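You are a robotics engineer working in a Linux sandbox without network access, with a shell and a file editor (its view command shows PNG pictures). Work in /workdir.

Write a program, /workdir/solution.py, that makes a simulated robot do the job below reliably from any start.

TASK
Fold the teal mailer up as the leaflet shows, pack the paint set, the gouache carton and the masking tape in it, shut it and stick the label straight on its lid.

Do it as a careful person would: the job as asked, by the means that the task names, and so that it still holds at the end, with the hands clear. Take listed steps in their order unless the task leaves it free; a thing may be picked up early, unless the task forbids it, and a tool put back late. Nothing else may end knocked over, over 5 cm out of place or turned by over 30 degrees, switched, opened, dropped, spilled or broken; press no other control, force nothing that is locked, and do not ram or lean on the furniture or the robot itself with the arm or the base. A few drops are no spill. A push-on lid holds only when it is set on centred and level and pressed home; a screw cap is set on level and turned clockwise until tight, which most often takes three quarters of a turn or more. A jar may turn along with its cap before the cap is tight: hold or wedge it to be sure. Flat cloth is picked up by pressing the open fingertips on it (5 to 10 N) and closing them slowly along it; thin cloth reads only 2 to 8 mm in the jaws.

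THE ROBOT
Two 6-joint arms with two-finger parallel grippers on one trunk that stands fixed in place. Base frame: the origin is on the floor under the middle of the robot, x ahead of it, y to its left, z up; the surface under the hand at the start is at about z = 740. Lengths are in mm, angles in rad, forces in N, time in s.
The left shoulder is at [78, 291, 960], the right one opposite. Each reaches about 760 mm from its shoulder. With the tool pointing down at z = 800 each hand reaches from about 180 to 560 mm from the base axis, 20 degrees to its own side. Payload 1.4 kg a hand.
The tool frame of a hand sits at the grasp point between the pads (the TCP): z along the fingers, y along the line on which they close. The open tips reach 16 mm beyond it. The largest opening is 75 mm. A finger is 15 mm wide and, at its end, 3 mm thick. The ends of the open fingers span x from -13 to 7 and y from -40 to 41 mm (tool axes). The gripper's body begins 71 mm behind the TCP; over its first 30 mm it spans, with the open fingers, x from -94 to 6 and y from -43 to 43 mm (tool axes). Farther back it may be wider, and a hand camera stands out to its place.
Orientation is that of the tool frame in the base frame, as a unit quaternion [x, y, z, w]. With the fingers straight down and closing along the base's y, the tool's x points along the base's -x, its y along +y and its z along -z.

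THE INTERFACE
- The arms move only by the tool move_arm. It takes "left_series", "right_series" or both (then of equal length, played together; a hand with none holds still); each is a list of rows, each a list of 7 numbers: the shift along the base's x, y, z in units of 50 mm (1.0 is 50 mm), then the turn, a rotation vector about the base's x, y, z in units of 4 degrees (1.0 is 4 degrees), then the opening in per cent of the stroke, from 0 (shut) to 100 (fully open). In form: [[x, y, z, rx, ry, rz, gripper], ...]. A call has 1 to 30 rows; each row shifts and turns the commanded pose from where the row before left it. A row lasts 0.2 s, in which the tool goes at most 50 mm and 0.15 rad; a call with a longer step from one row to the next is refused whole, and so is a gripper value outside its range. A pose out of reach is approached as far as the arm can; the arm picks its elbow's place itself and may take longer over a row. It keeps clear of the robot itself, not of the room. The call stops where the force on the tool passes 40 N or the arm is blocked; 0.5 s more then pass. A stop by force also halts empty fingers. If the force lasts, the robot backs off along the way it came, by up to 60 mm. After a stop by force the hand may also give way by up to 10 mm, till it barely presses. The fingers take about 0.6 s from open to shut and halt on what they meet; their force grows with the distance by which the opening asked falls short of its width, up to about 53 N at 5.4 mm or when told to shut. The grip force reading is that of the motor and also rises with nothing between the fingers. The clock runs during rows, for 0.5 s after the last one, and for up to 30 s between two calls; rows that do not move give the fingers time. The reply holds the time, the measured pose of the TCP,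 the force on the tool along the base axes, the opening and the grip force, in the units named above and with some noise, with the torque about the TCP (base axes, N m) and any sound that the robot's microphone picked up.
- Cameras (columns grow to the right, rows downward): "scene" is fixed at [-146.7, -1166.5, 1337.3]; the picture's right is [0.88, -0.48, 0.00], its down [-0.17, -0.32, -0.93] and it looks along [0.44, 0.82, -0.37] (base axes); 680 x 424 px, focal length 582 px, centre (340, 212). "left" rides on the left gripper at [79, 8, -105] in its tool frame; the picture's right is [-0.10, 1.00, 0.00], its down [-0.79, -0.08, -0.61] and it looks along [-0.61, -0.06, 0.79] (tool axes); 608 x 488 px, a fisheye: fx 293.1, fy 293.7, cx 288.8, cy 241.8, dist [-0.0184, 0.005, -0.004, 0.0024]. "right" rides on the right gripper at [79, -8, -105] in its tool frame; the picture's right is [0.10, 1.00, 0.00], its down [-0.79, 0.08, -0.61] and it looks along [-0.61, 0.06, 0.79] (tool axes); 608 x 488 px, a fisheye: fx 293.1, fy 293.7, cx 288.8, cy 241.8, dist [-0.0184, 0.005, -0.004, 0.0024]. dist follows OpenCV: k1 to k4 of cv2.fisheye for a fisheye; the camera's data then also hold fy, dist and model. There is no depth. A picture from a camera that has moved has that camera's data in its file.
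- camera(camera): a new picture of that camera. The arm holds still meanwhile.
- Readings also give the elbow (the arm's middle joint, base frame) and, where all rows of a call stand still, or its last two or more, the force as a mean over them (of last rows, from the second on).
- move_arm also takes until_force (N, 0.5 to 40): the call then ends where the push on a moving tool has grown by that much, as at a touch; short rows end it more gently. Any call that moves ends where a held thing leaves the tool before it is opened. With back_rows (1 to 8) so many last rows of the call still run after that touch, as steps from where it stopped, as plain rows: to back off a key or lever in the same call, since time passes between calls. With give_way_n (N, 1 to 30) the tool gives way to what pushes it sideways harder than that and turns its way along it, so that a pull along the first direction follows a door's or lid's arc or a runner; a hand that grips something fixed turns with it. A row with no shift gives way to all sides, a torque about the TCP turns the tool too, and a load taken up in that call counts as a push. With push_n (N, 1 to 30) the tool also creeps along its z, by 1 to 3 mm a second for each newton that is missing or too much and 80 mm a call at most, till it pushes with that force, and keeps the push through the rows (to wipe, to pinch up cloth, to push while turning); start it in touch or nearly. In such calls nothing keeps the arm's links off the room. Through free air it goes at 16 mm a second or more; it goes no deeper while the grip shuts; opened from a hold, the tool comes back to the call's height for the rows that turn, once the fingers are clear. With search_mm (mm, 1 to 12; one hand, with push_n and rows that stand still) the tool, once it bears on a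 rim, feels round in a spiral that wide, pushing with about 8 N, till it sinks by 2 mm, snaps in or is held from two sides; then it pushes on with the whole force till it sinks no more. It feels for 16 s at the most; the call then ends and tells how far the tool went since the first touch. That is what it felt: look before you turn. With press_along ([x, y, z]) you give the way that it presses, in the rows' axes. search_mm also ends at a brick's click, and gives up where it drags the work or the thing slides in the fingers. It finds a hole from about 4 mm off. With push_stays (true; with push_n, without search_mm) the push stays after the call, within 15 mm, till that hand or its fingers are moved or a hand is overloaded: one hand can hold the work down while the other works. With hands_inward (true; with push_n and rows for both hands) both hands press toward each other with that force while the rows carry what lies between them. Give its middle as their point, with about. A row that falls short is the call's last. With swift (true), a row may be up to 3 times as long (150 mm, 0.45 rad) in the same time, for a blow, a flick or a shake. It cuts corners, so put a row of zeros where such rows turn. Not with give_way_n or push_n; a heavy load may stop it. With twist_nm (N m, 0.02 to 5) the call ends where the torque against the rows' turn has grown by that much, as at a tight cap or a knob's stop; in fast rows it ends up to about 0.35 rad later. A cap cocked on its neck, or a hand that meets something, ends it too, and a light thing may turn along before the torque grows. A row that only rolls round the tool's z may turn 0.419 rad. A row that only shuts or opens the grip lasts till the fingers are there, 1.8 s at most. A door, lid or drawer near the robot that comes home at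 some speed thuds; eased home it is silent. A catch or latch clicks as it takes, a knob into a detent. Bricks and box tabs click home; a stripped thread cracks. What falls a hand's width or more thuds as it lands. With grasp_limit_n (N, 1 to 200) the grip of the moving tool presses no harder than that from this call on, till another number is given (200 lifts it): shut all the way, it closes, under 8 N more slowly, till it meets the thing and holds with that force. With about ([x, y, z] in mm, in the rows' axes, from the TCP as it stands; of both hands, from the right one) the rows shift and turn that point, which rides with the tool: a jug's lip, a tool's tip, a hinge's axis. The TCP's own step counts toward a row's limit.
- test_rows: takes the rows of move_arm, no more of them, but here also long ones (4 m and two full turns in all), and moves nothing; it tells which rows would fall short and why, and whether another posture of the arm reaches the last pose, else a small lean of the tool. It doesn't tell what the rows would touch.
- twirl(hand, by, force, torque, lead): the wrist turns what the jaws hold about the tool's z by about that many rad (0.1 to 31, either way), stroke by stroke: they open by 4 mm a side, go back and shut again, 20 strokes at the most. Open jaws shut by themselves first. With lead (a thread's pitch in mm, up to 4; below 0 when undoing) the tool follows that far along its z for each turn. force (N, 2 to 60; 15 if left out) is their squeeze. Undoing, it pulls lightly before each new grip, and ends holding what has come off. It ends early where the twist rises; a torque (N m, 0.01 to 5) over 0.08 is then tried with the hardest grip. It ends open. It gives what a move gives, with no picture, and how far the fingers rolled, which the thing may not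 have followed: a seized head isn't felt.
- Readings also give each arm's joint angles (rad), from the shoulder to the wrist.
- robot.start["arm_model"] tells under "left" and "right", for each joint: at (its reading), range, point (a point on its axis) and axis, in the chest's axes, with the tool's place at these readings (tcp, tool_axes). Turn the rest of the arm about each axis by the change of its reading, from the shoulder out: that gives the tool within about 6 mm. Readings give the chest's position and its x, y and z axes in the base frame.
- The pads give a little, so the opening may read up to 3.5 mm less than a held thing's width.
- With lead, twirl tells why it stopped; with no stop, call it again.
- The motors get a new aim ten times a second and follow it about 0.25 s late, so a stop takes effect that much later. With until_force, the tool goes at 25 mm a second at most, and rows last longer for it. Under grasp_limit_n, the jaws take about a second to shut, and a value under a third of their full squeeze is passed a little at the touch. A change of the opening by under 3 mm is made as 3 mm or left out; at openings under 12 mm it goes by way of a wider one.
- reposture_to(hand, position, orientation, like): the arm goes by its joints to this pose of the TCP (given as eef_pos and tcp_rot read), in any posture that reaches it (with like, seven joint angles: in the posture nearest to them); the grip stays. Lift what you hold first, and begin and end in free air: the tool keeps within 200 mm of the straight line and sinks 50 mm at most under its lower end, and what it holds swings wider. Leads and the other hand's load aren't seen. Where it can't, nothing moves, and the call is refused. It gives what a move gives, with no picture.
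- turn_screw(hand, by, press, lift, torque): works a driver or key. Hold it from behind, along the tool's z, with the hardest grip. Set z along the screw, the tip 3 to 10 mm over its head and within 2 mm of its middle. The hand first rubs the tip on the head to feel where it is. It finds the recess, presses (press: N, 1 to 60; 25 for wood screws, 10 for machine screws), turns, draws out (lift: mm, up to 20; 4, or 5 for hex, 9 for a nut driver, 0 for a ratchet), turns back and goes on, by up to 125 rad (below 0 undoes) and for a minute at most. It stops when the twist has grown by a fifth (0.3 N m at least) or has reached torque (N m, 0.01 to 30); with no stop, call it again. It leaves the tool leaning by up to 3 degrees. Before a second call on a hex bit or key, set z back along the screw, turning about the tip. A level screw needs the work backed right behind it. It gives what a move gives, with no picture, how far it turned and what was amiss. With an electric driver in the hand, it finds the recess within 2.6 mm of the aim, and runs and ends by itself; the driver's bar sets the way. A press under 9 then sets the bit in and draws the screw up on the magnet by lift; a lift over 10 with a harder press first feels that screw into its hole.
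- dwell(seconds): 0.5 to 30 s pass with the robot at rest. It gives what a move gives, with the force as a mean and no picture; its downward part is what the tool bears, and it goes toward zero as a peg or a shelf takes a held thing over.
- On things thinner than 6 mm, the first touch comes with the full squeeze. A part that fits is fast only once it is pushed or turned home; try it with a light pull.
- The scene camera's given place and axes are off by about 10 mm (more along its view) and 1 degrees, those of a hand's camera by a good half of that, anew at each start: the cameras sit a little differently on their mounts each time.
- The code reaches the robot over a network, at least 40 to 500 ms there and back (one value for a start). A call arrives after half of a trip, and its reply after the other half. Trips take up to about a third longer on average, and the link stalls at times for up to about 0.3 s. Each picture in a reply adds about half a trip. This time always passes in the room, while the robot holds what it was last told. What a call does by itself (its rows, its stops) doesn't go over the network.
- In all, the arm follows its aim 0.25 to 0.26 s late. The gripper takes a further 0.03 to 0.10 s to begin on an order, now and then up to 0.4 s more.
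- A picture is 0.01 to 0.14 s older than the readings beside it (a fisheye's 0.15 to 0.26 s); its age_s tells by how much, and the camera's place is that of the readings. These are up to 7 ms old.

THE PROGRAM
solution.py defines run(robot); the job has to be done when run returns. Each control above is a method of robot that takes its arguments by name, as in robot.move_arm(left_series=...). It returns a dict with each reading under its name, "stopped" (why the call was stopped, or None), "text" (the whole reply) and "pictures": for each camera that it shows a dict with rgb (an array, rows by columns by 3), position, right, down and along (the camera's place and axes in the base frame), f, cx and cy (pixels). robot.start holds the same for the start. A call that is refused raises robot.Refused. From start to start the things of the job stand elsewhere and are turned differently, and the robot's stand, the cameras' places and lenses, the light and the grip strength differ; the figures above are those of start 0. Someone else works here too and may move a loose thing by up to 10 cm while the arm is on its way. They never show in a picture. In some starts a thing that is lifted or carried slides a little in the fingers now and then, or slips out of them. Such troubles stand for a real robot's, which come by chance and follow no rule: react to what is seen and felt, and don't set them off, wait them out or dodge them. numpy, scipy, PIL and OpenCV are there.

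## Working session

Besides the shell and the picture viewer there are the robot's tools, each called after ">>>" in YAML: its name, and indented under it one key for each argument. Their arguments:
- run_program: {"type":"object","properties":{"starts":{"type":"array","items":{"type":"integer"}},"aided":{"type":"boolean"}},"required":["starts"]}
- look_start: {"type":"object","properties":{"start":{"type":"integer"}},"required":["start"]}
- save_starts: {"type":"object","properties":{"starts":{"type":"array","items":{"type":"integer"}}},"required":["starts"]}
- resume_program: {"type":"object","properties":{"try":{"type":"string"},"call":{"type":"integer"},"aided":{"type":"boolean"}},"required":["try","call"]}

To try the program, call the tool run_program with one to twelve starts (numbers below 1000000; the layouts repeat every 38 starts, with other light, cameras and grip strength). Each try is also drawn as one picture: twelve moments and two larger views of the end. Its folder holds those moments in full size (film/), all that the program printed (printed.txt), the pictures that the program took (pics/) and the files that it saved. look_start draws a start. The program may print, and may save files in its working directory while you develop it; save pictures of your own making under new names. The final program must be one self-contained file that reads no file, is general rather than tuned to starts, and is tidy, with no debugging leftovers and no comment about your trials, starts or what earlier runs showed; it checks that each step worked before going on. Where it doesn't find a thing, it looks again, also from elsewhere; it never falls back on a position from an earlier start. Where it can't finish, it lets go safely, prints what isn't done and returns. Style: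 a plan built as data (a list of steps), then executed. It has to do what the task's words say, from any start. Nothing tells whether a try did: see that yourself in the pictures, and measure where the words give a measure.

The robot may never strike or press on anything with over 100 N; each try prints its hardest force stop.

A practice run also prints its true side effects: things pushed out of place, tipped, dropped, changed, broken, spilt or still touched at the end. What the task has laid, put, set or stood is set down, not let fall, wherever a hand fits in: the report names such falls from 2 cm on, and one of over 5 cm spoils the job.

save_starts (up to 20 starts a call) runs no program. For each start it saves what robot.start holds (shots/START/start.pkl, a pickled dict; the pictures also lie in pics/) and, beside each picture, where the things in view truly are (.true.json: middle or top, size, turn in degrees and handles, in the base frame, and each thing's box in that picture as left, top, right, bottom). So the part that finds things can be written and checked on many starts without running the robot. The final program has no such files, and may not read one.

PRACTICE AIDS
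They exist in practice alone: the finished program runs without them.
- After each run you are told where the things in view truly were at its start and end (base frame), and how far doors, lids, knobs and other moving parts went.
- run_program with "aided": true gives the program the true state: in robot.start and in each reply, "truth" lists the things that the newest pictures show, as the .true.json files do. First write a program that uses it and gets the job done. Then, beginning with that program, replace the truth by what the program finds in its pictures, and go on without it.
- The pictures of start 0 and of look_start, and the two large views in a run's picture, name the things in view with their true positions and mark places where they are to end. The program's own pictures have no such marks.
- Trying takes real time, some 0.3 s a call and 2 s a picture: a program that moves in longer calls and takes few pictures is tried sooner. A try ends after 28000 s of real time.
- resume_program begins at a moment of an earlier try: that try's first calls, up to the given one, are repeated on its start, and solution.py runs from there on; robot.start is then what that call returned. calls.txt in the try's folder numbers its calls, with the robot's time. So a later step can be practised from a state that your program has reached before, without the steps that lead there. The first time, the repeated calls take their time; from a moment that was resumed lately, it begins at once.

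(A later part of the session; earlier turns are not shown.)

```bash
cd /workdir/v3 && cat c3.py c4.py c5.py d1.py
```

```text
# ---------------------------------------------------------------- the mailer

BOARD = 3.0
SIDES = (1, -1)


def die_cut():
    """name: (parent, a point of the crease, the way from the crease to the free edge, outline), lying flat."""
    def whole(half):
        return half + [(-x, y) for x, y in half[::-1]]

    notch = [(5.5, -101.6), (9.5, -105.5), (10.9, -111)]
    panels = {
        'base': (None, None, None, whole([(93.2, -56.5), (93.2, 56.5)])),
        'front': ('base', (0, -56.5), (0, -1), whole(notch + [(89.9, -111), (89.9, -56.5)])),
        'back': ('base', (0, 56.5), (0, 1), whole([(89.9, 56.5), (89.9, 111.7)])),
        'lid': ('back', (0, 111.7), (0, 1), whole([(82, 111.7), (82, 221)])),
        'flap': ('lid', (0, 221), (0, 1), whole([(77, 221), (77, 248), (74.5, 258), (68.5, 264), (60, 267.5)])),
    }
    ear = [(89.9, 59), (137.7, 59), (141.9, 63.5), (141.9, 93.3), (117.5, 107.3), (89.9, 109.4)]
    wing = [(82, 113), (89.9, 115.5), (103, 123), (112, 133.5), (127.5, 159.5), (127.5, 198), (82, 213.5)]
    for s in SIDES:
        for name, parent, outline in (
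                ('front ear', 'front', [(x, -y) for x, y in ear]), ('back ear', 'back', ear), ('wing', 'lid', wing),
                ('outer', 'base', [(93.2, -57), (148.3, -57), (148.3, 57), (93.2, 57)]),
                ('top', ('outer', s), [(148.3, -53.8), (155.1, -53.8), (155.1, 53.8), (148.3, 53.8)]),
                ('inner', ('top', s), [(155.1, -53.8), (208, -50.4), (208, 50.4), (155.1, 53.8)])):
            panels[name, s] = (parent, (s * outline[0][0], 0), (s, 0), [(s * x, y) for x, y in outline])
    return panels


PANELS = die_cut()


def panel_pose(name, angles):
    """Carries points of the flat blank to where they lie with the creases at these angles."""
    parent, point, out, _ = PANELS[name]
    if parent is None:
        return np.eye(4)
    crease = about(np.r_[point, BOARD / 2], turn((out[1], -out[0], 0), angles.get(name, 0)))
    return panel_pose(parent, angles) @ crease


def rim(outline, step=6.0):
    """Points round an outline, and for each the way on and whether it lies well inside a straight edge."""
    points, ways, plain = [], [], []
    for a, b in zip(np.array(outline, float), np.roll(outline, -1, 0)):
        n = math.ceil(norm(b - a) / step)
        points += [np.r_[a + (b - a) * k / n, 0] for k in range(n)]
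        ways += [np.r_[unit(b - a), 0]] * n
        plain += [False] + [True] * (n - 1)
    return np.array(points), np.array(ways), np.array(plain)


RIMS = {name: rim(panel[3]) for name, panel in PANELS.items()}


def colours(rgb):
    """Which of these colours are the mailer's teal, and which the table's wood."""
    r, g, b = np.moveaxis(np.asarray(rgb, np.float32), -1, 0)
    teal = ((g - r) / (g + r + 20) > 0.14) & (g > 0.72 * b)
    return teal, ((r - b) / (r + b + 20) > 0.06) & (r > 70)


def cover(picture, T, angles, zoom=1):
    """The part of a picture that the mailer covers, seen from the pose T in its frame."""
    mask = np.zeros(np.array(picture.rgb.shape[:2]) * zoom, np.uint8)
    for name, (points, _, _) in RIMS.items():
        P = panel_pose(name, angles)
        for z in np.linspace(0, BOARD, 1 + 2 * zoom):
            uv = (picture.project(apply(P, points + Z * z), T) + 0.5) * zoom - 0.5
            cv2.fillPoly(mask, [np.clip(uv * 16, -1e6, 1e6).round().astype(np.int32)], 1, shift=4)
    return mask


def silhouette(picture, T, angles):
    """Points of the panels that bound the mailer in a picture: {name: points}, their pixels and normals."""
    mask = cover(picture, T, angles, 2)

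    def covered(uv):
        u, v = np.clip((uv * 2 + 0.5).round().astype(int), 0, np.array(mask.shape[::-1]) - 1).T
        return mask[v, u] > 0

    found, pixels, normals = {}, [], []
    for name, (points, ways, plain) in RIMS.items():
        P, points, ways = panel_pose(name, angles), points[plain], ways[plain]
        low, high = (picture.project(apply(P, points + Z * z), T) for z in (0, BOARD))
        along = picture.project(apply(P, points + ways), T) - low
        normal = along[:, ::-1] * [1, -1] / (norm(along, axis=1, keepdims=True) + 1e-9)
        points, low, high, normal = np.r_[points, points], np.r_[low, low], np.r_[high, high], np.r_[normal, -normal]
        upper = ((high - low) * normal).sum(1, keepdims=True) > 0
        uv = np.where(upper, high, low)
        keep = covered(uv - 2.5 * normal) & ~covered(uv + 1.2 * normal) & ~covered(uv + 5 * normal)
        found[name] = (points + upper * Z * BOARD)[keep]
        pixels.append(uv[keep])
        normals.append(normal[keep])
    return found, np.concatenate(pixels), np.concatenate(normals)


def find_edges(picture, pixels, normals, reach):
    """How far along each normal teal gives way to the table, and whether it does."""
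    t = np.arange(-reach - 4, reach + 4.01, 0.5)
    rgb = picture.sample(pixels[:, None] + t[:, None] * normals[:, None])
    (teal, wood), red = colours(rgb), rgb[..., 0]
    k, rows = np.arange(8, len(t) - 8), np.arange(len(pixels))
    rise = red[:, k + 1] + red[:, k + 2] - red[:, k - 1] - red[:, k - 2]
    rise *= (teal[:, k - 8] | teal[:, k - 5]) & wood[:, k + 6] & (red[:, k + 6] > 1.4 * red[:, k - 6])
    rise *= 1 - 0.3 * np.abs(t[k]) / reach
    best = rise.argmax(1) + 8
    near = red[rows[:, None], best[:, None] + np.arange(-6, 7)]
    low, high = near[:, :5].min(1, keepdims=True), near[:, -2:].mean(1, keepdims=True)
    share = np.clip((near - low) / np.maximum(high - low, 1), 0, 1)
    return t[best] + 0.5 * (6.5 - share.sum(1)), rise.max(1) > 15


def fit_silhouette(pictures, frame, angles, free=(), slack=(1.0, 0.2), reaches=(24, 14, 8, 4, 2)):
    """Fits the mailer's frame and the free creases to pictures whose cameras may be off by slack (mm, degrees).

    Gives the frame, the angles, the cameras' poses in that frame and the number of edge points that agree.
    """
    spread = np.r_[30, 30, 8, [25] * len(free), np.tile(np.repeat(slack, 3), len(pictures))]
    x, errors = np.zeros(len(spread)), np.zeros(0)

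    def state(x):
        F = nudged(frame, [x[0], x[1], 0, 0, 0, x[2]])
        bent = {**angles, **{name: angles.get(name, 0) + d for name, d in zip(free, x[3:])}}
        return F, bent, [inv(F) @ nudged(p.pose, d) for p, d in zip(pictures, x[3 + len(free):].reshape(-1, 6))]

    for reach in reaches:
        _, bent, cameras = state(x)
        matches = []
        for picture, T in zip(pictures, cameras):
            points, pixels, normals = silhouette(picture, T, bent)
            offsets, good = find_edges(picture, pixels, normals, reach) if len(pixels) else (pixels[:, 0], [])
            matches.append((points, pixels + normals * offsets[:, None], normals, good))

        def misfit(x):
            _, bent, cameras = state(x)
            poses, out = {name: panel_pose(name, bent) for name in PANELS}, []
            for picture, T, (points, pixels, normals, good) in zip(pictures, cameras, matches):
                places = np.concatenate([apply(poses[name], p) for name, p in points.items()])
                out.append(((picture.project(places, T) - pixels) * normals).sum(1)[good])
            return np.concatenate(out)

        errors = misfit(x)
        if len(errors) < 12:
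            break
        J = np.array([(misfit(x + 0.05 * e) - errors) / 0.05 for e in np.eye(len(x))]).T
        for _ in range(6):
            scale = max(0.5, 1.5 * np.median(np.abs(errors)))
            W = J.T / (1 + (errors / (2 * scale)) ** 2) / 4
            step = -np.linalg.solve(W @ J + np.diag(spread ** -2.0), W @ errors + x / spread ** 2)
            x, errors = x + step, errors + J @ step
    return (*state(x), int((np.abs(errors) < 1).sum()))


def find_blank(picture):
    """The flat blank's frame as one picture suggests it, by matching its shape to a view from above."""
    cell = 6.0
    xs, ys = np.arange(-100, 950, cell), np.arange(-650, 650, cell)
    grid = np.stack([*np.meshgrid(xs, ys), np.full((len(ys), len(xs)), TABLE)], -1)
    teal, wood = colours(picture.sample(picture.project(grid)))
    votes, best = np.float32(teal) - np.float32(wood), (0, None)
    for yaw in range(0, 360, 4):
        shape = np.zeros((101, 101), np.float32)
        for points, _, _ in RIMS.values():
            cv2.fillPoly(shape, [((points @ turn(Z, yaw).T)[:, :2] / cell + 50).round().astype(np.int32)], 1)
        shape = 2 * shape - cv2.dilate(shape, np.ones((13, 13)))
        _, score, _, (i, j) = cv2.minMaxLoc(cv2.filter2D(votes, -1, shape, borderType=cv2.BORDER_CONSTANT))
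        best = max(best, (score, on_table(xs[i], ys[j], yaw)), key=lambda b: b[0])
    return best[1]


def best_angle(picture, frame, angles, name, choices):
    """The angle of one crease at which the mailer covers the most teal and the least table in a picture."""
    teal, wood = colours(picture.rgb)
    votes, T = np.int8(teal) - np.int8(wood), inv(frame) @ picture.pose
    return max(choices, key=lambda angle: votes[cover(picture, T, {**angles, name: angle}) > 0].sum())


# ---------------------------------------------------------------- calibration

FIT_SPREAD = np.array([1.5, 2, 2, 4, 3, 3, 30, 30, 30, 0.5, 1, 0.5, 4, 4, 4, 1.5, 1.5, 1.5])

# Views of the blank: the hand's aim, then its place outward, inward and up from the blank's middle.
SURVEY_VIEWS = [
    ((0, 0, 180), (-70, 0, 170)), ((0, 0, 180), (-120, -30, 120)), ((40, 35, 220), (0, 0, 110)),
    ((70, 40, 150), (-20, 20, 110)), ((0, 15, 110), (-20, 30, 110)), ((-70, 35, 200), (-30, 0, 110)),
    ((0, 20, 260), (-20, -30, 110)), ((50, 45, 290), (-10, 0, 110)), ((0, 30, 180), (30, 0, 100)),
]


class Survey:
    """Fits the kinematics of both arms to views of the blank, which may have been moved between them."""

    def __init__(self, rig):
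        self.arms, self.views, self.frames = rig.arms, [], []
        self.first = [(arm.q, arm.reading[:3, 3]) for arm in self.arms]

    def add(self, arm, camera, frame, moved):
        """Takes in a view; camera is its pose in the blank's frame. Gives the blank's frame."""
        if moved or not self.frames:
            self.frames.append(frame)
        self.views.append((arm, arm.loaded(), camera, len(self.frames) - 1, arm.target + arm.trim - arm.q))
        x = np.concatenate([arm.fit for arm in self.arms] + [np.zeros(3 * len(self.frames))])
        self.frames = self.adopt(least_squares(self.misfit, x, loss='soft_l1', f_scale=2, max_nfev=12).x)
        return self.frames[-1]

    def adopt(self, x):
        for arm, fit in zip(self.arms, x[:36].reshape(2, 18)):
            arm.adopt(fit)
        return [nudged(F, [a, b, 0, 0, 0, c]) for F, (a, b, c) in zip(self.frames, x[36:].reshape(-1, 3))]

    def misfit(self, x):
        frames, out = self.adopt(x), [x[:36] / np.tile(FIT_SPREAD, 2), x[36:] / 100]
        for arm, q, camera, k, _ in self.views:
            d, w = difference(arm.actual(q)[0], frames[k] @ camera @ inv(arm.mount))
            out += [d / 0.8, w * 330]
        out += [(arm.actual(q)[0][:3, 3] - p) / 10 for arm, (q, p) in zip(self.arms, self.first)]
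        return np.concatenate(out)

    def trim(self, arm):
        """Makes up for the steady part of the joints' lag behind their commands."""
        views = [view for view in self.views if view[0] is arm][1:]
        jacobians = [arm.actual(view[1])[1] * np.repeat([1, 100], 3)[:, None] for view in views]
        normal = sum(J.T @ J for J in jacobians) + 100 ** 2 * np.eye(6)
        arm.trim = np.linalg.solve(normal, sum(J.T @ J @ view[4] for J, view in zip(jacobians, views)))


def shoulder(arm):
    """The foot of the axis that the arm swings about."""
    return np.r_[arm.points[0, :2], TABLE]


def heading(d):
    return math.degrees(math.atan2(d[1], d[0]))


def parking(arm):
    return pose([270, arm.side * 330, TABLE + 220], aim(0, 0, 180))


# ---------------------------------------------------------------- the job

class Mailer:
    """Where the mailer is taken to lie, and how far each of its creases is taken to be bent."""

    def __init__(self):
        self.frame, self.angles = None, {}


class Job:
    def __init__(self, robot):
        self.rig, self.mailer = Rig(robot), Mailer()
        self.survey = Survey(self.rig)

    def hands(self, side):
        """The hand on this side of the mailer and the other one, in a frame that has that side at +x."""
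        near, far = self.rig.arms[::-side]
        return Hand(self.rig, near, self.mailer, side), Hand(self.rig, far, self.mailer, side)

    def park(self, arm):
        start, end = arm.goal(), parking(arm)
        self.rig.travel(arm, [shifted(start, Z * max(0, TABLE + 150 - start[2, 3])), end])

    def view_blank(self, arm, picture):
        """Adds one picture of the flat blank to the survey."""
        known = sum(view[0] is arm for view in self.survey.views) >= 3
        frame, _, (camera,), count = fit_silhouette([picture], find_blank(picture), {}, (), (15, 3), (30, 20, 12, 6, 3, 2))
        if count >= 70:
            before = self.mailer.frame
            moved = before is None or norm(apply(frame, CORNERS) - apply(before, CORNERS), axis=1).max() > (15 if known else 70)
            self.mailer.frame = self.survey.add(arm, camera, frame, moved)

    def calibrate(self):
        rig = self.rig
        for arm in rig.arms:
            self.view_blank(arm, rig.look(arm))
        if self.mailer.frame is None:
            raise Trouble('the blank is not to be seen')
        for arm, other in (rig.arms, rig.arms[::-1]):
            self.park(other)
            for (toward, tilt, camera), (out, inward, up) in SURVEY_VIEWS:
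                middle = apply(self.mailer.frame, [0, 40, 0])
                middle[:2] = np.clip(middle[:2], [340, -130], [440, 130])
                way = heading(middle - shoulder(arm))
                T = pose(middle + bearing(way) * out + bearing(way - 90 * arm.side) * inward + Z * up,
                         aim(way - arm.side * toward, tilt, way - arm.side * camera))
                for _ in range(10):
                    if not arm.reaches(T):
                        T = shifted(T, -15 * bearing(way))
                rig.travel(arm, [T])
                self.view_blank(arm, rig.look(arm))
            self.survey.trim(arm)


CORNERS = np.array([[-208, 0, 0], [208, 0, 0], [0, 267, 0]])


# ---------------------------------------------------------------- the other things

def block(length, width, height, corner=0.0):
    """Points round the top and the foot of a block with rounded corners."""
    ring = [np.sign(bearing(a)) * [length / 2 - corner, width / 2 - corner, 0] + corner * bearing(a)
            for a in np.arange(7.5, 360, 15)]
    return np.r_[ring, ring + Z * height]


class Thing:
    """A small rigid thing: its shape, its colour and where it is taken to be."""

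    def __init__(self, name, size, corner, colour):
        self.name, self.size, self.colour = name, np.array(size, float), colour
        self.points, self.round, self.frame = block(*size, corner), corner == size[0] / 2, None


def tints(picture):
    """Brightness and two colour ratios of each pixel, all taken against the table top's."""
    rgb = cv2.GaussianBlur(picture.rgb, (0, 0), 0.6).astype(np.float32) + 6
    r, g, b = np.moveaxis(rgb, -1, 0)
    layers = np.log(np.stack([g, r / g, g / b]))
    wood = (r > 1.15 * b) & (r > g) & (g > b)
    wood &= g >= np.percentile(g[wood], 60) if wood.any() else False
    return layers - (np.median(layers[:, wood], 1) if wood.any() else np.array([5.3, 0.15, 0.28]))[:, None, None]


COLOURS = {
    'red': lambda light, warm, yellow: (warm > 0.3) & (yellow < 0.15) & (light > -2.6),
    'blue': lambda light, warm, yellow: (yellow < -0.65) & (warm < -0.25) & (light > -2.2),
    'yellow': lambda light, warm, yellow: (yellow > 0.33) & (warm < 0.2) & (light > -1.2),
    'white': lambda light, warm, yellow: (light > -0.35) & (yellow < -0.13) & (warm < -0.04) & (warm > -0.3),
    'table': lambda light, warm, yellow: (light > -0.6) & (np.abs(yellow) < 0.09) & (np.abs(warm) < 0.06),
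    'dark': lambda light, warm, yellow: light < -0.7,
}
COMPASS = np.array([bearing(a)[:2] for a in range(0, 360, 10)]).T


def patches(picture, colour):
    """The convex outlines of a picture's patches of one colour."""
    mask = np.uint8(COLOURS[colour](*tints(picture)))
    if colour == 'white':
        mask = cv2.morphologyEx(mask, cv2.MORPH_OPEN, np.ones((2, 2)), anchor=(0, 0))
    count, groups = cv2.connectedComponents(cv2.dilate(mask, np.ones((5, 5))))
    found = [np.argwhere((groups == k) & (mask > 0))[:, ::-1] for k in np.nonzero(np.bincount(groups[mask > 0]) > 40)[0]]
    return [cv2.convexHull(np.int32(pixels))[:, 0].astype(float) for pixels in found]


def fit_outline(picture, hull, points, frame, spread=(1e3, 1e3, 0, 0, 0, 1e3)):
    """Moves a frame, within a spread along and about its axes, till the points fill a hull; also gives the misfit in mm."""
    seen = (hull @ COMPASS).max(0)
    scale = norm(frame[:3, 3] - picture.pose[:3, 3]) / picture.focal[0]

    def misfit(x):
        shown = (picture.project(apply(nudged(frame, x[:6] * np.sign(spread)), points)) @ COMPASS).max(0)
        return np.r_[shown - seen + x[6], x / np.r_[np.maximum(spread, 1e-2), 0.7]]

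    x = least_squares(misfit, np.zeros(7), loss='soft_l1', max_nfev=15).x
    fit = least_squares(misfit, x, loss='cauchy', max_nfev=10)
    return nudged(frame, fit.x[:6] * np.sign(spread)), np.abs(fit.fun[:len(seen)] - fit.x[6] / 2).mean() * scale


def find_thing(picture, thing, level, within):
    """The frame of a thing that lies at a height, at a place which passes a test; None if it is not to be seen."""
    best = (2.5, None)
    for hull in patches(picture, thing.colour):
        top = picture.on_level(hull, TABLE + level + thing.size[2] * 0.7)
        (x, y), sides, yaw = cv2.minAreaRect(np.float32(top[:, :2]))
        if 0.7 < max(sides) / thing.size[0] < 2 and within(x, y):
            for angle in [0] if thing.round else (yaw, yaw + 90):
                frame, misfit = fit_outline(picture, hull, thing.points, shifted(on_table(x, y, angle), Z * level))
                best = min(best, (misfit, frame), key=lambda b: b[0])
    return best[1]


CELL = 10
FLOOR_PLAN = np.stack([*np.mgrid[100:860:CELL, -700:800:CELL], np.full((76, 150), TABLE)], -1)


def table_top(pictures, things):
    """Which cells of the floor plan are table: those that look it, and those under the mailer and the things."""
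    cells = np.zeros(FLOOR_PLAN.shape[:2], np.uint8)
    for picture in pictures:
        mask = np.float32(COLOURS['table'](*tints(picture)))
        uv = np.float32(picture.project(FLOOR_PLAN))
        cells |= cv2.remap(cv2.blur(mask, (3, 3)), uv[..., 0], uv[..., 1], cv2.INTER_LINEAR) > 0.7
    cells = cv2.morphologyEx(cells, cv2.MORPH_OPEN, np.ones((3, 3)))
    for points in things:
        cv2.fillConvexPoly(cells, cv2.convexHull(np.int32((points - FLOOR_PLAN[0, 0])[:, 1::-1] / CELL + 0.5)), 1)
    _, groups, stats, _ = cv2.connectedComponentsWithStats(cv2.morphologyEx(cells, cv2.MORPH_CLOSE, np.ones((5, 5))), connectivity=4)
    return groups == 1 + stats[1:, cv2.CC_STAT_AREA].argmax()
```

```bash
cd /workdir/v3 && cat dbg.py dry.py drypatch.py off.py lib.py p.py t.sh f.sh; cat ../v2/c6.py
```

```text
# ================================================================ development harness
import sys,types,pickle,glob,traceback,os,time
np.set_printoptions(precision=1,suppress=True,linewidth=200)
NAMES={'front wall':'front','back wall':'back','lid':'lid','tuck flap':'flap'}
for s_,n_ in {1:'right',-1:'left'}.items():
    for k_,v_ in {'front ear':'front ear','back ear':'back ear','lid wing':'wing','outer wall':'outer','wall top':'top','inner wall':'inner'}.items(): NAMES[n_+' '+k_]=(v_,s_)
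def short(n): return n[:2] if isinstance(n,str) else ''.join(w[0] for w in n[0].split()).upper()+('r' if n[1]>0 else 'l')
HAND_BALLS=np.array([[-4,0,0,10],[-14,0,-22,22],[-25,0,-48,32],[-62,0,-58,24],[-18,20,-85,26],[-18,-20,-85,26],[-70,20,-85,26],[-70,-20,-85,26],[-44,0,-125,32],[-44,0,-166,36],[75,0,-115,22],[45,0,-125,12],[15,0,-125,12]],float)
GUARD=np.array([[0,-3,-4,7,8],[0,-86,-5,-57,11],[0,-2,28,-58,9],[0,-2,-28,-58,9],[0,-38,-6,-132,19],[0,-89,35,-71,7],[0,-85,-38,-86,8],[0,-43,0,-162,34],[0,91,0,-118,7],[0,48,0,-117,7],
  [1,34,-3,-13,29],[2,-1,9,-1,49],[2,-9,-42,71,23],[2,-17,-39,12,26],[1,-30,2,-4,31],[3,-3,7,-10,47],[3,-4,8,22,44],[3,-2,-32,65,32],[3,0,-27,107,37],[3,-12,-30,142,38],[3,-24,-32,178,39],[3,0,0,224,46],[3,-11,3,266,56],[3,-41,-45,212,49]],float)
def _axes(z,x):
    z=unit(z); x=unit(x-z*(x@z)); return np.c_[x,np.cross(z,x),z]
def gap(A,B): return (norm(A[:,None,:3]-B[None,:,:3],axis=2)-A[:,None,3]-B[None,:,3]).min()
def guard(a,q):
    T,P,A=a.nominal(q); F=np.array([T,pose(P[4],_axes(A[5],A[4])),pose(P[3],_axes(A[4],A[3])),pose(P[3],_axes(P[2]-P[3],A[3]))])[GUARD[:,0].astype(int)]
    return np.c_[np.einsum('kij,kj->ki',F[:,:3,:3],GUARD[:,1:4])+F[:,:3,3],GUARD[:,4]]
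def balls(a,q,real=True):
    T=a.actual(q)[0] if real else a.nominal(q)[0]
    return np.c_[apply(T,HAND_BALLS[:,:3]),HAND_BALLS[:,3]]
def hand_points(w):
    P=[]
    for z,x0,t in zip(*[np.interp(np.linspace(15,-57,19),[-57,-40,-20,0,15],v) for v in ([-57,-40,-20,0,15],[-100,-58,-39,-20,-8],[22,16,9,5,3])]):
        for x in np.linspace(x0,5,max(3,int((5-x0)/8))):
            for s in (1,-1): P+=[(x,s*w/2,z),(x,s*(w/2+t),z)]
    P+=[(x,y,z) for x in np.linspace(-94,6,9) for y in np.linspace(-43,43,7) for z in (-63,-90)]
    P+=[(-44+30*math.cos(a),30*math.sin(a),z) for a in np.arange(8)*math.pi/4 for z in (-110,-140,-170,-195)]
    P+=[(x,y,z) for x in (62,88) for y in (-22,0,22) for z in (-98,-130)]
    return np.array(P,float)
from scipy.spatial import cKDTree
import functools
@functools.lru_cache(None)
def cloud(w):
    P=list(hand_points(w))+[(x,y,z) for x in np.linspace(-94,6,11) for y in np.linspace(-43,43,10) for z in (-63,-76,-89,-102) if z in (-63,-102) or x in (-94,6) or abs(y)==43]
    P+=[(x,y,-122) for x in range(0,70,10) for y in (-10,10)]+[(x,y,z) for x in (62,75,88) for y in (-22,-11,0,11,22) for z in (-98,-114,-130)]
    P+=[(-44+33*cos(a),33*sin(a),z) for a in range(0,360,24) for z in range(-110,-200,-12)]
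    P=np.array(P,float); return P,cKDTree(P)
def apart(A,wa,B,wb):
    return cloud(5*round(wa/5))[1].query(apply(inv(A)@B,cloud(5*round(wb/5))[0]),distance_upper_bound=60)[0].min().clip(0,60)-3
def panel_gap(P,angles,name):
    L=apply(inv(panel_pose(name,angles)),P); a=np.array(PANELS[name][3],float); d=np.roll(a,-1,0)-a; r=L[:,None,:2]-a
    t=np.clip((r*d).sum(2)/(d*d).sum(1),0,1); e=norm(r-t[...,None]*d,axis=2).min(1)
    cross=((r[...,1]<0)!=(r[...,1]<d[:,1]))&(r[...,0]<d[:,0]*r[...,1]/(d[:,1]+1e-9)); e[cross.sum(1)%2==1]=0
    return np.hypot(e,np.maximum(np.abs(L[:,2]-1.5)-1.5,0))
def clear(T,w,angles,skip=25,below=12):
    H=hand_points(w); P=apply(T,H[H[:,2]<15-skip])
    d={short(n):panel_gap(P,angles,n).min() for n in PANELS}; d['table']=P[:,2].min()
    return {n:round(v) for n,v in sorted(d.items(),key=lambda t:t[1])[:3] if v<below}
class Spy:
    def __init__(s,robot):
        s.robot=robot; s.start=robot.start; s.calls=0; s.A={}; s.F=None; s.things={}; s.shown={}; s.t=0; s.see(robot.start); s.file=open('trace.txt','w'); s.warn={}; s.pics=[]; s.sounds=[]
    def see(s,r):
        s.t=r.get('time',s.t); s.last=r
        for t in r.get('truth') or []:
            n=t['name'].replace('teal mailer ',''); s.things[n]=t
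            if n in NAMES and 'now' in t: s.A[NAMES[n]]=t['now']
            if n=='teal mailer': s.F=t
    def state(s,full=False):
        d={short(n):round(v) for n,v in s.A.items()}
        if s.F: d['@']=(*[round(c) for c in s.F['centre']],round(s.F['yaw']),round(s.F.get('tilt',0)))
        o=' '.join(f'{k}={v}'.replace(' ','') for k,v in d.items() if (v if full else v!=s.shown.get(k,0))); s.shown=d; return o
    def log(s,*a): print(*a,file=s.file,flush=True)
    def __getattr__(s,name):
        if name=='Refused': return s.robot.Refused
        def call(**kw):
            r=getattr(s.robot,name)(**kw); s.calls+=1; s.see(r); return r
        return call
SPY=None; JOB=None
def note(*a): SPY.log('   #',*a)
def say(*a): print(*a); SPY.log('   ##',*a)
_row=Arm.row; _send=Rig.send; _look=Rig.look
def row(a,T,push,grip):
    r=_row(a,T,push,grip); a.__dict__.setdefault('_rows',[]).append((a.target,a.target+a.bend,grip)); return r
def send(g,rows,options):
    n=max(map(len,rows.values())); Q=[a.__dict__.pop('_rows',None) or [(a.target,a.target+a.bend,a.grip)]*n for a in g.arms]; w=[]
    gs=min(apart(*[v for a,q in zip(g.arms,Q) for v in (a.actual(q[i][0])[0],q[i][2])]) for i in range(n)); gc=min(gap(*(guard(a,q[i][1]) for a,q in zip(g.arms,Q))) for i in range(n))
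    if gs<10 or gc<10: w.append(f'GAP{gs:.0f}/{gc:.0f}')
    for a,q in zip(g.arms,Q):
        if a.name+'_series' not in rows: continue
        qc=np.array([x[1] for x in q]); lim=np.minimum(qc-a.limits[0],a.limits[1]-qc).min(0)
        if lim.min()<.02: w.append(f'{a.name[0]}JOINT{lim.argmin()}')
        B=np.concatenate([balls(a,x,False) for x in qc])
        if 'DRY' in globals() and JOB.mailer.frame is not None:
            Fi=inv(JOB.mailer.frame); A=JOB.mailer.angles; hits={}
            for i,x in enumerate(q):
                T=Fi@a.actual(x[0])[0]
                for k,v in clear(T,x[2],A,0 if TRAVEL else 35,12 if TRAVEL else 3).items(): hits[k]=min(hits.get(k,(99,)),(v,i))
                G=guard(a,x[0])[10:]; P=apply(Fi,G[:,:3]); v=min([(panel_gap(P,A,k)-G[:,3]).min() for k in PANELS]+[(P[:,2]-G[:,3]).min()])
                if v<10: hits['arm']=min(hits.get('arm',(99,)),(round(v),i))
            if hits: w.append(a.name[0]+'HIT '+' '.join(f'{k}:{v}@{i}' for k,(v,i) in hits.items()))
        if ((B[:,0]-B[:,3]<165)&(B[:,2]-B[:,3]<860)).any(): w.append(a.name[0]+'BODY')
    try:
        r=_send(g,rows,options)
        if r: w.append(f'HALT{r}')
        return r
    except Trouble as e: w.append('STOP '+str(e)); raise
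    finally:
        F=JOB.mailer.frame if JOB.mailer.frame is not None else np.eye(4); o=[]
        for a in g.arms:
            if a.name+'_series' not in rows: continue
            T=inv(F)@a.now(); p=apply(T,a.point); e=p-apply(inv(F)@a.goal(),a.point); f=F[:3,:3].T@a.push
            i=lambda v:','.join(f'{x:.0f}' for x in v)
            o.append(f'{a.name[0].upper()} {i(p)} e{i(e)}'+(f' f{i(f)}' if norm(f) else '')+f' w{a.width:.0f}')
            c=clear(T,a.width,SPY.A or JOB.mailer.angles,below=4)
            if c: o.append('!'+','.join(c))
        snd=[l for l in SPY.last['text'].split('\n') if 'sound' in l.lower() or 'heard' in l.lower()]
        SPY.log(SPY.calls,*o,'|',SPY.state(),*w,*snd)
        if w: SPY.warn[SPY.calls]=w
def look(g,a):
    p=_look(g,a); SPY.pics.append(dict(call=SPY.calls,arm=a.name,data=dict(p.__dict__),A=dict(SPY.A),F=SPY.F,frame=JOB.mailer.frame,angles=dict(JOB.mailer.angles),things=dict(SPY.things),tools={b.name:(b.now(),b.width) for b in g.arms})); return p
TRAVEL=False; _travel=Rig.travel
def travel(g,*a,**k):
    global TRAVEL
    TRAVEL=True
    try: _travel(g,*a,**k)
    finally: TRAVEL=False
Rig.travel=travel
Arm.row=row; Rig.send=send; Rig.look=look
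_m=types.ModuleType('sol'); sys.modules['sol']=_m
for _k,_v in list(globals().items()):
    if isinstance(_v,type) and _v.__module__==Arm.__module__ and _v is not Arm: setattr(_m,_k,_v); _v.__module__='sol'
_m.Arm=Arm; Arm.__module__='sol'
def ck(name):
    r=JOB.rig.robot; JOB.rig.robot=None
    pickle.dump((JOB,SPY.calls,SPY.A,SPY.F,SPY.things),open(f'ck_{name}.pkl','wb')); JOB.rig.robot=r
    say('CK',name,SPY.calls,f't{SPY.t:.0f}',SPY.state(True))
def begin(robot,run=None,name=None):
    global SPY,JOB
    SPY=Spy(robot)
    if run:
        JOB,SPY.calls,SPY.A,SPY.F,SPY.things=pickle.load(open(glob.glob(f'/workdir/runs/{run}_*/ck_{name}.pkl')[0],'rb')); JOB.rig.robot=SPY; SPY.state(); JOB.calls0=SPY.calls
        if 'DRY' in globals(): robot.bind(JOB); SPY.A={}
    else:
        JOB=Job(SPY)
        if 'DRY' in globals(): robot.bind(JOB)
    return JOB
def run(robot):
    try: experiment(robot)
    except Trouble as e: say('TROUBLE',e)
    except Exception: say(traceback.format_exc()[-900:])
    finally:
        if SPY:
            say('END',SPY.calls,f't{SPY.t:.0f}',SPY.state(True),list(SPY.warn)); pickle.dump(SPY.pics,open('pics.pkl','wb'))
def true_frame(): return on_table(*SPY.F['centre'][:2],SPY.F['yaw'])
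def cheat(angles=True):
    if "DRY" in globals() and SPY.calls>JOB.calls0: return
    JOB.mailer.frame=JOB.gauge@true_frame()
    if angles: JOB.mailer.angles.update(SPY.A)
"""Kinematic dry run of ../solution.py"""
import sys,os,pickle,numpy as np
src=open('/workdir/solution.py').read(); ns={'__name__':'solx'}
os.makedirs('/tmp/dry',exist_ok=True); os.chdir('/tmp/dry')
exec(compile(src,'/workdir/solution.py','exec'),ns); ns['DRY']=True
Rot=ns['Rotation']; st=pickle.load(open('/workdir/shots/11/start.pkl','rb')); st.pop('truth',None)
class Mock:
    start=st; t=0
    def bind(s,job): s.g=job.rig
    def reply(s):
        r=dict(time=round(s.t,1),stopped=None,text='',truth=[],pictures=st['pictures'])
        for a in s.g.arms:
            h=a.name; q=a.target+a.bend*ns['FLEX']/(1+ns['FLEX']); T=a.nominal(q)[0]
            r[h+'_eef_pos']=T[:3,3]; r[h+'_tcp_rot']=Rot.from_matrix(T[:3,:3]).as_quat(); r[h+'_joint angles']=np.insert(q,2,0)
            r[h+'_grip_width']=a.grip; r[h+'_force']=[0,0,0]; r[h+'_grip_force']=0; r[h+'_ft_torque']=[0,0,0]
        return r
    def move_arm(s,left_series=None,right_series=None,**kw):
        s.t+=.7+.2*len(left_series or right_series); return s.reply()
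    def camera(s,camera): return s.reply()
    Refused=KeyError
    def reposture_to(s,**k): return s.reply()
    def dwell(s,seconds): return s.reply()
exec(open('/workdir/v3/drypatch.py').read(),ns)
ns['run'](Mock())
def _vb(self,arm,picture):
    self.mailer.frame=on_table(424,25,-67); self.survey.views.append((arm,arm.q,None,0,np.zeros(6)))
Job.view_blank=_vb
Job.sight=lambda s,*a,**k:None
import glob,pickle,json,sys,time,os
os.makedirs('/tmp/dry',exist_ok=True); os.chdir('/tmp/dry')
for _f in sorted(glob.glob('/workdir/v3/[cd][0-9].py'))+['/workdir/v3/dbg.py']: exec(compile(open(_f).read(),_f,'exec'))
def load(run,name): return pickle.load(open(glob.glob(f'/workdir/runs/{run}_*/ck_{name}.pkl')[0],'rb'))[0]
def pics(run):
    out=pickle.load(open(glob.glob(f'/workdir/runs/{run}_*/pics.pkl')[0],'rb'))
    for d in out: d['p']=Picture.__new__(Picture); d['p'].__dict__.update(d['data'])
    return out
def start(s): return pickle.load(open(f'/workdir/shots/{s}/start.pkl','rb'))
def truth(s):
    T={}
    for c in ('scene','left','right'):
        for t in json.load(open(f'/workdir/shots/{s}/pics/000_{c}.true.json'))['things']: T[t['name']]=t
    return T
def sheet(ims,n,fn='/tmp/m.png'):
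    H=max(i.shape[0] for i in ims); W=max(i.shape[1] for i in ims)
    ims=[cv2.copyMakeBorder(np.ascontiguousarray(i),0,H-i.shape[0],0,W-i.shape[1],0) for i in ims]
    while len(ims)%n: ims.append(ims[0]*0)
    cv2.imwrite(fn,np.vstack([np.hstack(ims[i:i+n]) for i in range(0,len(ims),n)])[...,::-1])
import itertools
ST=start(13); RIG=Rig(type('R',(),{'start':ST}))
def hands(F,side=1):
    m=Mailer(); m.frame=F; near,far=RIG.arms[::-side]
    return Hand(RIG,near,m,side),Hand(RIG,far,m,side)
def st(h,p,R,f=(0,0,0),pt=TIP,w=0,q=None):
    """margin, balls, guard, body gap, tool pose in the (mirrored) mailer frame, q"""
    a=h.arm; h.work_with(pt); T=h.pose(np.array(p,float),R); q,e=a.solve(T,a.rest if q is None else q)
    qc=q+a.point_jacobian(q).T@(h.axes()@np.array(f,float))*(1+FLEX)/STIFFNESS
    m=-e/100 if e>1 else min(min((x-a.limits[0]).min(),(a.limits[1]-x).min(),x[2]-.45) for x in (q,qc))
    B=balls(a,qc); body=np.where(B[:,2]-B[:,3]<860,B[:,0]-B[:,3]-168,99).min()
    return dict(m=m,B=balls(a,q),G=guard(a,qc),body=body,T=pose(np.array(p,float)-R@pt,R),q=q,w=w)
def cl(s,A,skip=25):
    c=clear(s['T'],s['w'],A,skip,99); return min([(v,k) for k,v in c.items()]+[(99,'')])
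def path(h,stops):
    """stops: (angles,p,R,f,pt,w)"""
    out=[]; q=None
    for A,*x in stops: s=st(h,*x,q=q); q=s['q']; s['A']=A; out.append(s)
    return out
def report(P,skip=25): return dict(m=round(min(s['m'] for s in P),2),body=round(min(s['body'] for s in P)),cl=[cl(s,s['A'],skip) for s in P])
def pair(s,P): return min(apart(s['T'],s['w'],x['T'],x['w']) for x in P),min(gap(s['G'],x['G']) for x in P)
def search(cases,p,f,tilts=(0,15,30,45,55),towards=range(0,360,20),cams=range(0,360,45),n=6,pt=TIP,w=0,skip=25):
    """cases: (hand, path of the other hand)"""
    out=[]
    for tilt in tilts:
        for to in (towards if tilt else [0]):
            for cam in cams:
                R=aim(to,tilt,to+cam); s=dict(T=pose(np.array(p,float)-R@pt,R),w=w)
                c=min(cl(s,x['A'],skip) for x in cases[0][1][::2]+cases[0][1][-1:])
                if c[0]<3: continue
                r=[]
                for h,P in cases:
                    s=st(h,p,R,f,pt,w); r.append((s['m'],s['body'],*pair(s,P)))
                    if s['m']<.08: break
                r=np.min(r,0)
                if r[0]>=.08: out.append((min(r[1]+10,r[2],r[3],c[0]+8,40)+10*min(r[0],.5),(to,tilt,(to+cam)%360),r.round(2).tolist(),c))
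    for x in sorted(out,key=lambda x:-x[0])[:n]: print(round(x[0]),x[1],'m%.2f body%.0f gap%.0f guard%.0f'%tuple(x[2]),x[3])
def face(name,A,x,r,off=-3):
    """a point off the outer face of a panel (flat coordinates) and its normal"""
    P=panel_pose(name,A); return apply(P,[x,r,off]),P[:3,2]
def pics(run,s='*'):
    out=pickle.load(open(glob.glob(f'/workdir/runs/{run}_start{s}/pics.pkl')[0],'rb'))
    for d in out: d['p']=Picture.__new__(Picture); d['p'].__dict__.update(d['data'])
    return out
def load(run,name,s='*'): return pickle.load(open(glob.glob(f'/workdir/runs/{run}_start{s}/ck_{name}.pkl')[0],'rb'))[0]
import glob,pickle,json,sys,time
for _f in ('c1','c2','c3'): exec(open(f'/workdir/v3/{_f}.py').read())
np.set_printoptions(precision=1,suppress=True,linewidth=200)
def start(s): return pickle.load(open(f'/workdir/shots/{s}/start.pkl','rb'))
def truth(s):
    T={}
    for c in ('scene','left','right'):
        for t in json.load(open(f'/workdir/shots/{s}/pics/000_{c}.true.json'))['things']: T[t['name']]=t
    return T
def sheet(ims,n,fn='/tmp/m.png'):
    H=max(i.shape[0] for i in ims); W=max(i.shape[1] for i in ims)
    ims=[cv2.copyMakeBorder(np.ascontiguousarray(i),0,H-i.shape[0],0,W-i.shape[1],0) for i in ims]
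    while len(ims)%n: ims.append(ims[0]*0)
    cv2.imwrite(fn,np.vstack([np.hstack(ims[i:i+n]) for i in range(0,len(ims),n)])[...,::-1])
import sys
exec(open('/workdir/v3/off.py').read())
run=sys.argv[1]; P=pics(run); sel=eval(sys.argv[2]) if len(sys.argv)>2 else range(len(P))
crop=eval(sys.argv[3]) if len(sys.argv)>3 else None
ims=[P[i]['p'].rgb for i in sel]
if crop: ims=[cv2.resize(i[crop[1]:crop[3],crop[0]:crop[2]],None,fx=crop[4],fy=crop[4],interpolation=cv2.INTER_CUBIC) for i in ims]
sheet(ims,min(len(ims),int(sys.argv[4]) if len(sys.argv)>4 else 2)); print([P[i]['call'] for i in sel])
#!/bin/bash
# t.sh [from-call [to-call]] : trace of the newest run
d=$(ls -d /workdir/runs/${3}* | tail -1); awk -v a=${1:-0} -v b=${2:-99999} '/^[0-9]/{n=$1} n>=a&&n<=b&&!/##/{ if ($1=="#") printf " %s", $0; else printf "\n%s", $0 }' $d/trace.txt | tr -s ' '; echo
#!/bin/bash
# the end views of the newest run -> /tmp/m.png
d=$(ls -d /workdir/runs/${1}* | tail -1); python3 -c "
import cv2
im=cv2.imread('$d/film.png'); cv2.imwrite('/tmp/m.png',im[600:])"
NOOKS = {'notch': ((0, -107, 0), (0, -1, 0))}
for s in SIDES:
    NOOKS['front', s] = ((s * 146, -59, 0), (s * 0.8, -0.6, 0))
    NOOKS['back', s] = ((s * 146, 59, 0), (s * 0.8, 0.6, 0))
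    NOOKS['flap', s] = ((s * 84, 221, 0), (s * 0.8, 0.6, 0))
PAIRS = [pair[::k] for s in SIDES for k in SIDES
         for pair in ((('front', s), ('back', -s)), (('flap', s), ('front', -s)), (('flap', s), 'notch'))]


def standing(arm, p):
    """The tool pose with the shut fingertips standing at p, leaning only as far as the reach demands."""
    d = (p - shoulder(arm))[:2]
    tilt = np.clip((norm(d) - 400) / 4.5, 0, 42)
    R = aim(heading(d), tilt, heading(-d) - 30 * arm.side)
    return pose(p + Z * 7 * sin(tilt) - R @ TIP, R)


def pair_score(pair,frames):
    P=np.array([apply(F,[NOOKS[k][0] for k in pair]) for F in frames]); r=np.hypot(P[...,0]-60,P[...,1]-[300,-300])
    return min((P[:,0,1]-P[:,1,1]).min(),230)-3*(np.maximum(r-520,0)+np.maximum(230-r,0)+np.maximum(285-P[...,0],0)).max(0).sum()


def carry(self, end, pair=None, squeeze=3.5, down=2):
    """Slides the blank to a new place between two fingertips that stand in opposite nooks of its outline."""
    rig, start = self.rig, self.mailer.frame
    frames = [blend(start, end, t) for t in np.linspace(0, 1, 6)]
    pair = pair or max(PAIRS, key=lambda p: pair_score(p, frames))
    seats, outs = (np.array([NOOKS[k][i] for k in pair], float) for i in (0, 1))
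    inward = np.outer(SIDES, unit(seats[1] - seats[0]))

    def ways(*stops):
        return {arm: [(standing(arm, apply(F, seat + out * off + Z * z)), F[:3, :3] @ d * force - Z * down * (z == 0), 0)
                      for F, off, z, force in stops] for arm, seat, out, d in zip(rig.arms, seats, outs, inward)}

    for arm, ((T, _, _),) in ways((start, 16, 40, 0)).items():
        arm.point, arm.grip = TIP, 0
        rig.travel(arm, [shifted(P, Z * max(0, TABLE + 110 - P[2, 3])) for P in (arm.goal(), T)] + [T])
    rig.move(ways((start, 16, 10, 0), (start, 16, 0, 0)), step=10, rest=1)
    rig.move(ways((start, 0, 0, squeeze)), step=6, rest=1)
    rig.move(ways(*[(F, 0, 0, squeeze) for F in frames[1:]]), step=15, rest=1)
    aimed = end
    for _ in range(3):
        tips, wanted = np.array([apply(arm.now(), TIP) for arm in rig.arms]), apply(end, seats)
        spin = turn(Z, wrap(heading(wanted[1] - wanted[0]) - heading(tips[1] - tips[0])))
        error = shifted(about(tips.mean(0), spin), (wanted - tips).mean(0) * [1, 1, 0])
        if norm(apply(error, tips) - tips, axis=1).max() < 4:
            break
        aimed = error @ aimed
        rig.move(ways((aimed, 0, 0, squeeze)), step=10, rest=1)
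    rig.move(ways((end, 0, 0, 0), (end, 16, 2, 0), (end, 16, 50, 0)), step=15)
    self.mailer.frame = end
Job.carry = carry


def sight(self, arm, free=(), choices=None):
    picture, mailer = self.rig.look(arm), self.mailer
    angles = dict(mailer.angles)
    if choices is not None:
        angles[free[0]] = best_angle(picture, mailer.frame, angles, free[0], choices)
    frame, angles, _, count = fit_silhouette([picture], mailer.frame, angles, free)
    say('sight', count, frame[:2, 3], round(yaw_of(frame), 1), {short(k): round(angles[k]) for k in free}, '|', SPY.state(True))
    if count >= 30:
        mailer.frame, mailer.angles = frame, angles
Job.sight = sight


def hold(self, hand, p, R, force, over=100, grip=0):
    hand.work_with(TIP)
    hand.go(np.r_[p, 14], R, over, grip=grip)
    hand.move((np.r_[p, BOARD], R, -Z), (np.r_[p, BOARD], R, np.array(force, float)), step=10, rest=1)
Job.hold = hold


def arc(crease, out, angle, r):
    """A point r from a crease on the outer face of a panel at this angle, the face's normal and the way up the panel."""
    up = bearing(out) * cos(angle) + Z * sin(angle)
    normal = Z * cos(angle) - bearing(out) * sin(angle)
    return np.r_[crease, BOARD / 2] + up * r - normal * BOARD / 2, normal, up


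def pad(R, out, opening):
    """The end of the pad of the finger that lies toward a bearing."""
    return TIP + Y * np.sign(R[:, 1] @ bearing(out)) * opening / 2


def swing(self, hand, crease, out, stops, force, most, strut=0):
    """Pushes a panel round its crease through stops (angle, radius, tool axes), as hard as it takes.

    Gives the angle that the fingertip came to while it was on the panel.
    """
    forces, reached = np.array([force, 0.0]), 0
    for k, (angle, r, R) in enumerate(stops + stops[-1:] * 4):
        p, *ways = arc(crease, out, angle, r)
        hand.move((p, R, (forces - [0, strut]) @ ways), step=max(6, r / 8))
        lag, ways = np.array(ways) @ (p - hand.tip()), np.array(ways) @ hand.axes().T
        note(angle, forces, lag)
        if strut and lag[1] > 2 * strut:
            break
        reached = angle - math.degrees(lag[0] / r)
        if k >= len(stops) - 1 and (lag[0] < 1.5 or forces[0] == most):
            break
        forces += np.clip(0.8 * np.linalg.solve(ways @ hand.arm.give() @ ways.T, lag), -2, 3)
        forces[0] = np.clip(forces[0], 0, most)
        forces[1] = np.clip(forces[1], -0.4 * forces[0], 0.4 * forces[0]) * (not strut)
    return reached
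Job.swing = swing


def prise(self, hand, crease, out, width, R, push, top, opening=45):
    """Presses a pad against a panel's cut edge and takes it up by friction."""
    edge, _, n = arc(crease, out, 0, width)
    hand.work_with(pad(R, out, opening))
    hand.go(edge + n * 10 + Z * 10, R, 60, grip=opening)
    hand.move((edge + n * 9, R, -3 * Z), (edge, R, -3 * n - 3 * Z), (edge, R, -push * n - 3 * Z), step=4, rest=1)
    hand.work_with(hand.point + R.T @ (edge - hand.tip()))
    reached = self.swing(hand, crease, out, [(a, width, R) for a in np.linspace(0, top, 6)[1:]], push / 6, push / 2, push)
    return reached
Job.prise = prise


def lean(inward, forward):
    """Tool axes with the camera to the front, pointing toward -x and toward +y by these angles."""
    return turn(Y, inward) @ aim(90, forward, 270)


def spot(name, angles, r, along):
    """A point r from a panel's crease on its outer face, the face's normal and the way up the panel."""
    _, point, out, _ = PANELS[name]
    P, out = panel_pose(name, angles), np.r_[out, 0]
    return apply(P, np.r_[point, 0] + out * r + np.abs(np.cross(out, Z)) * along), P[:3, 2], P[:3, :3] @ out
```

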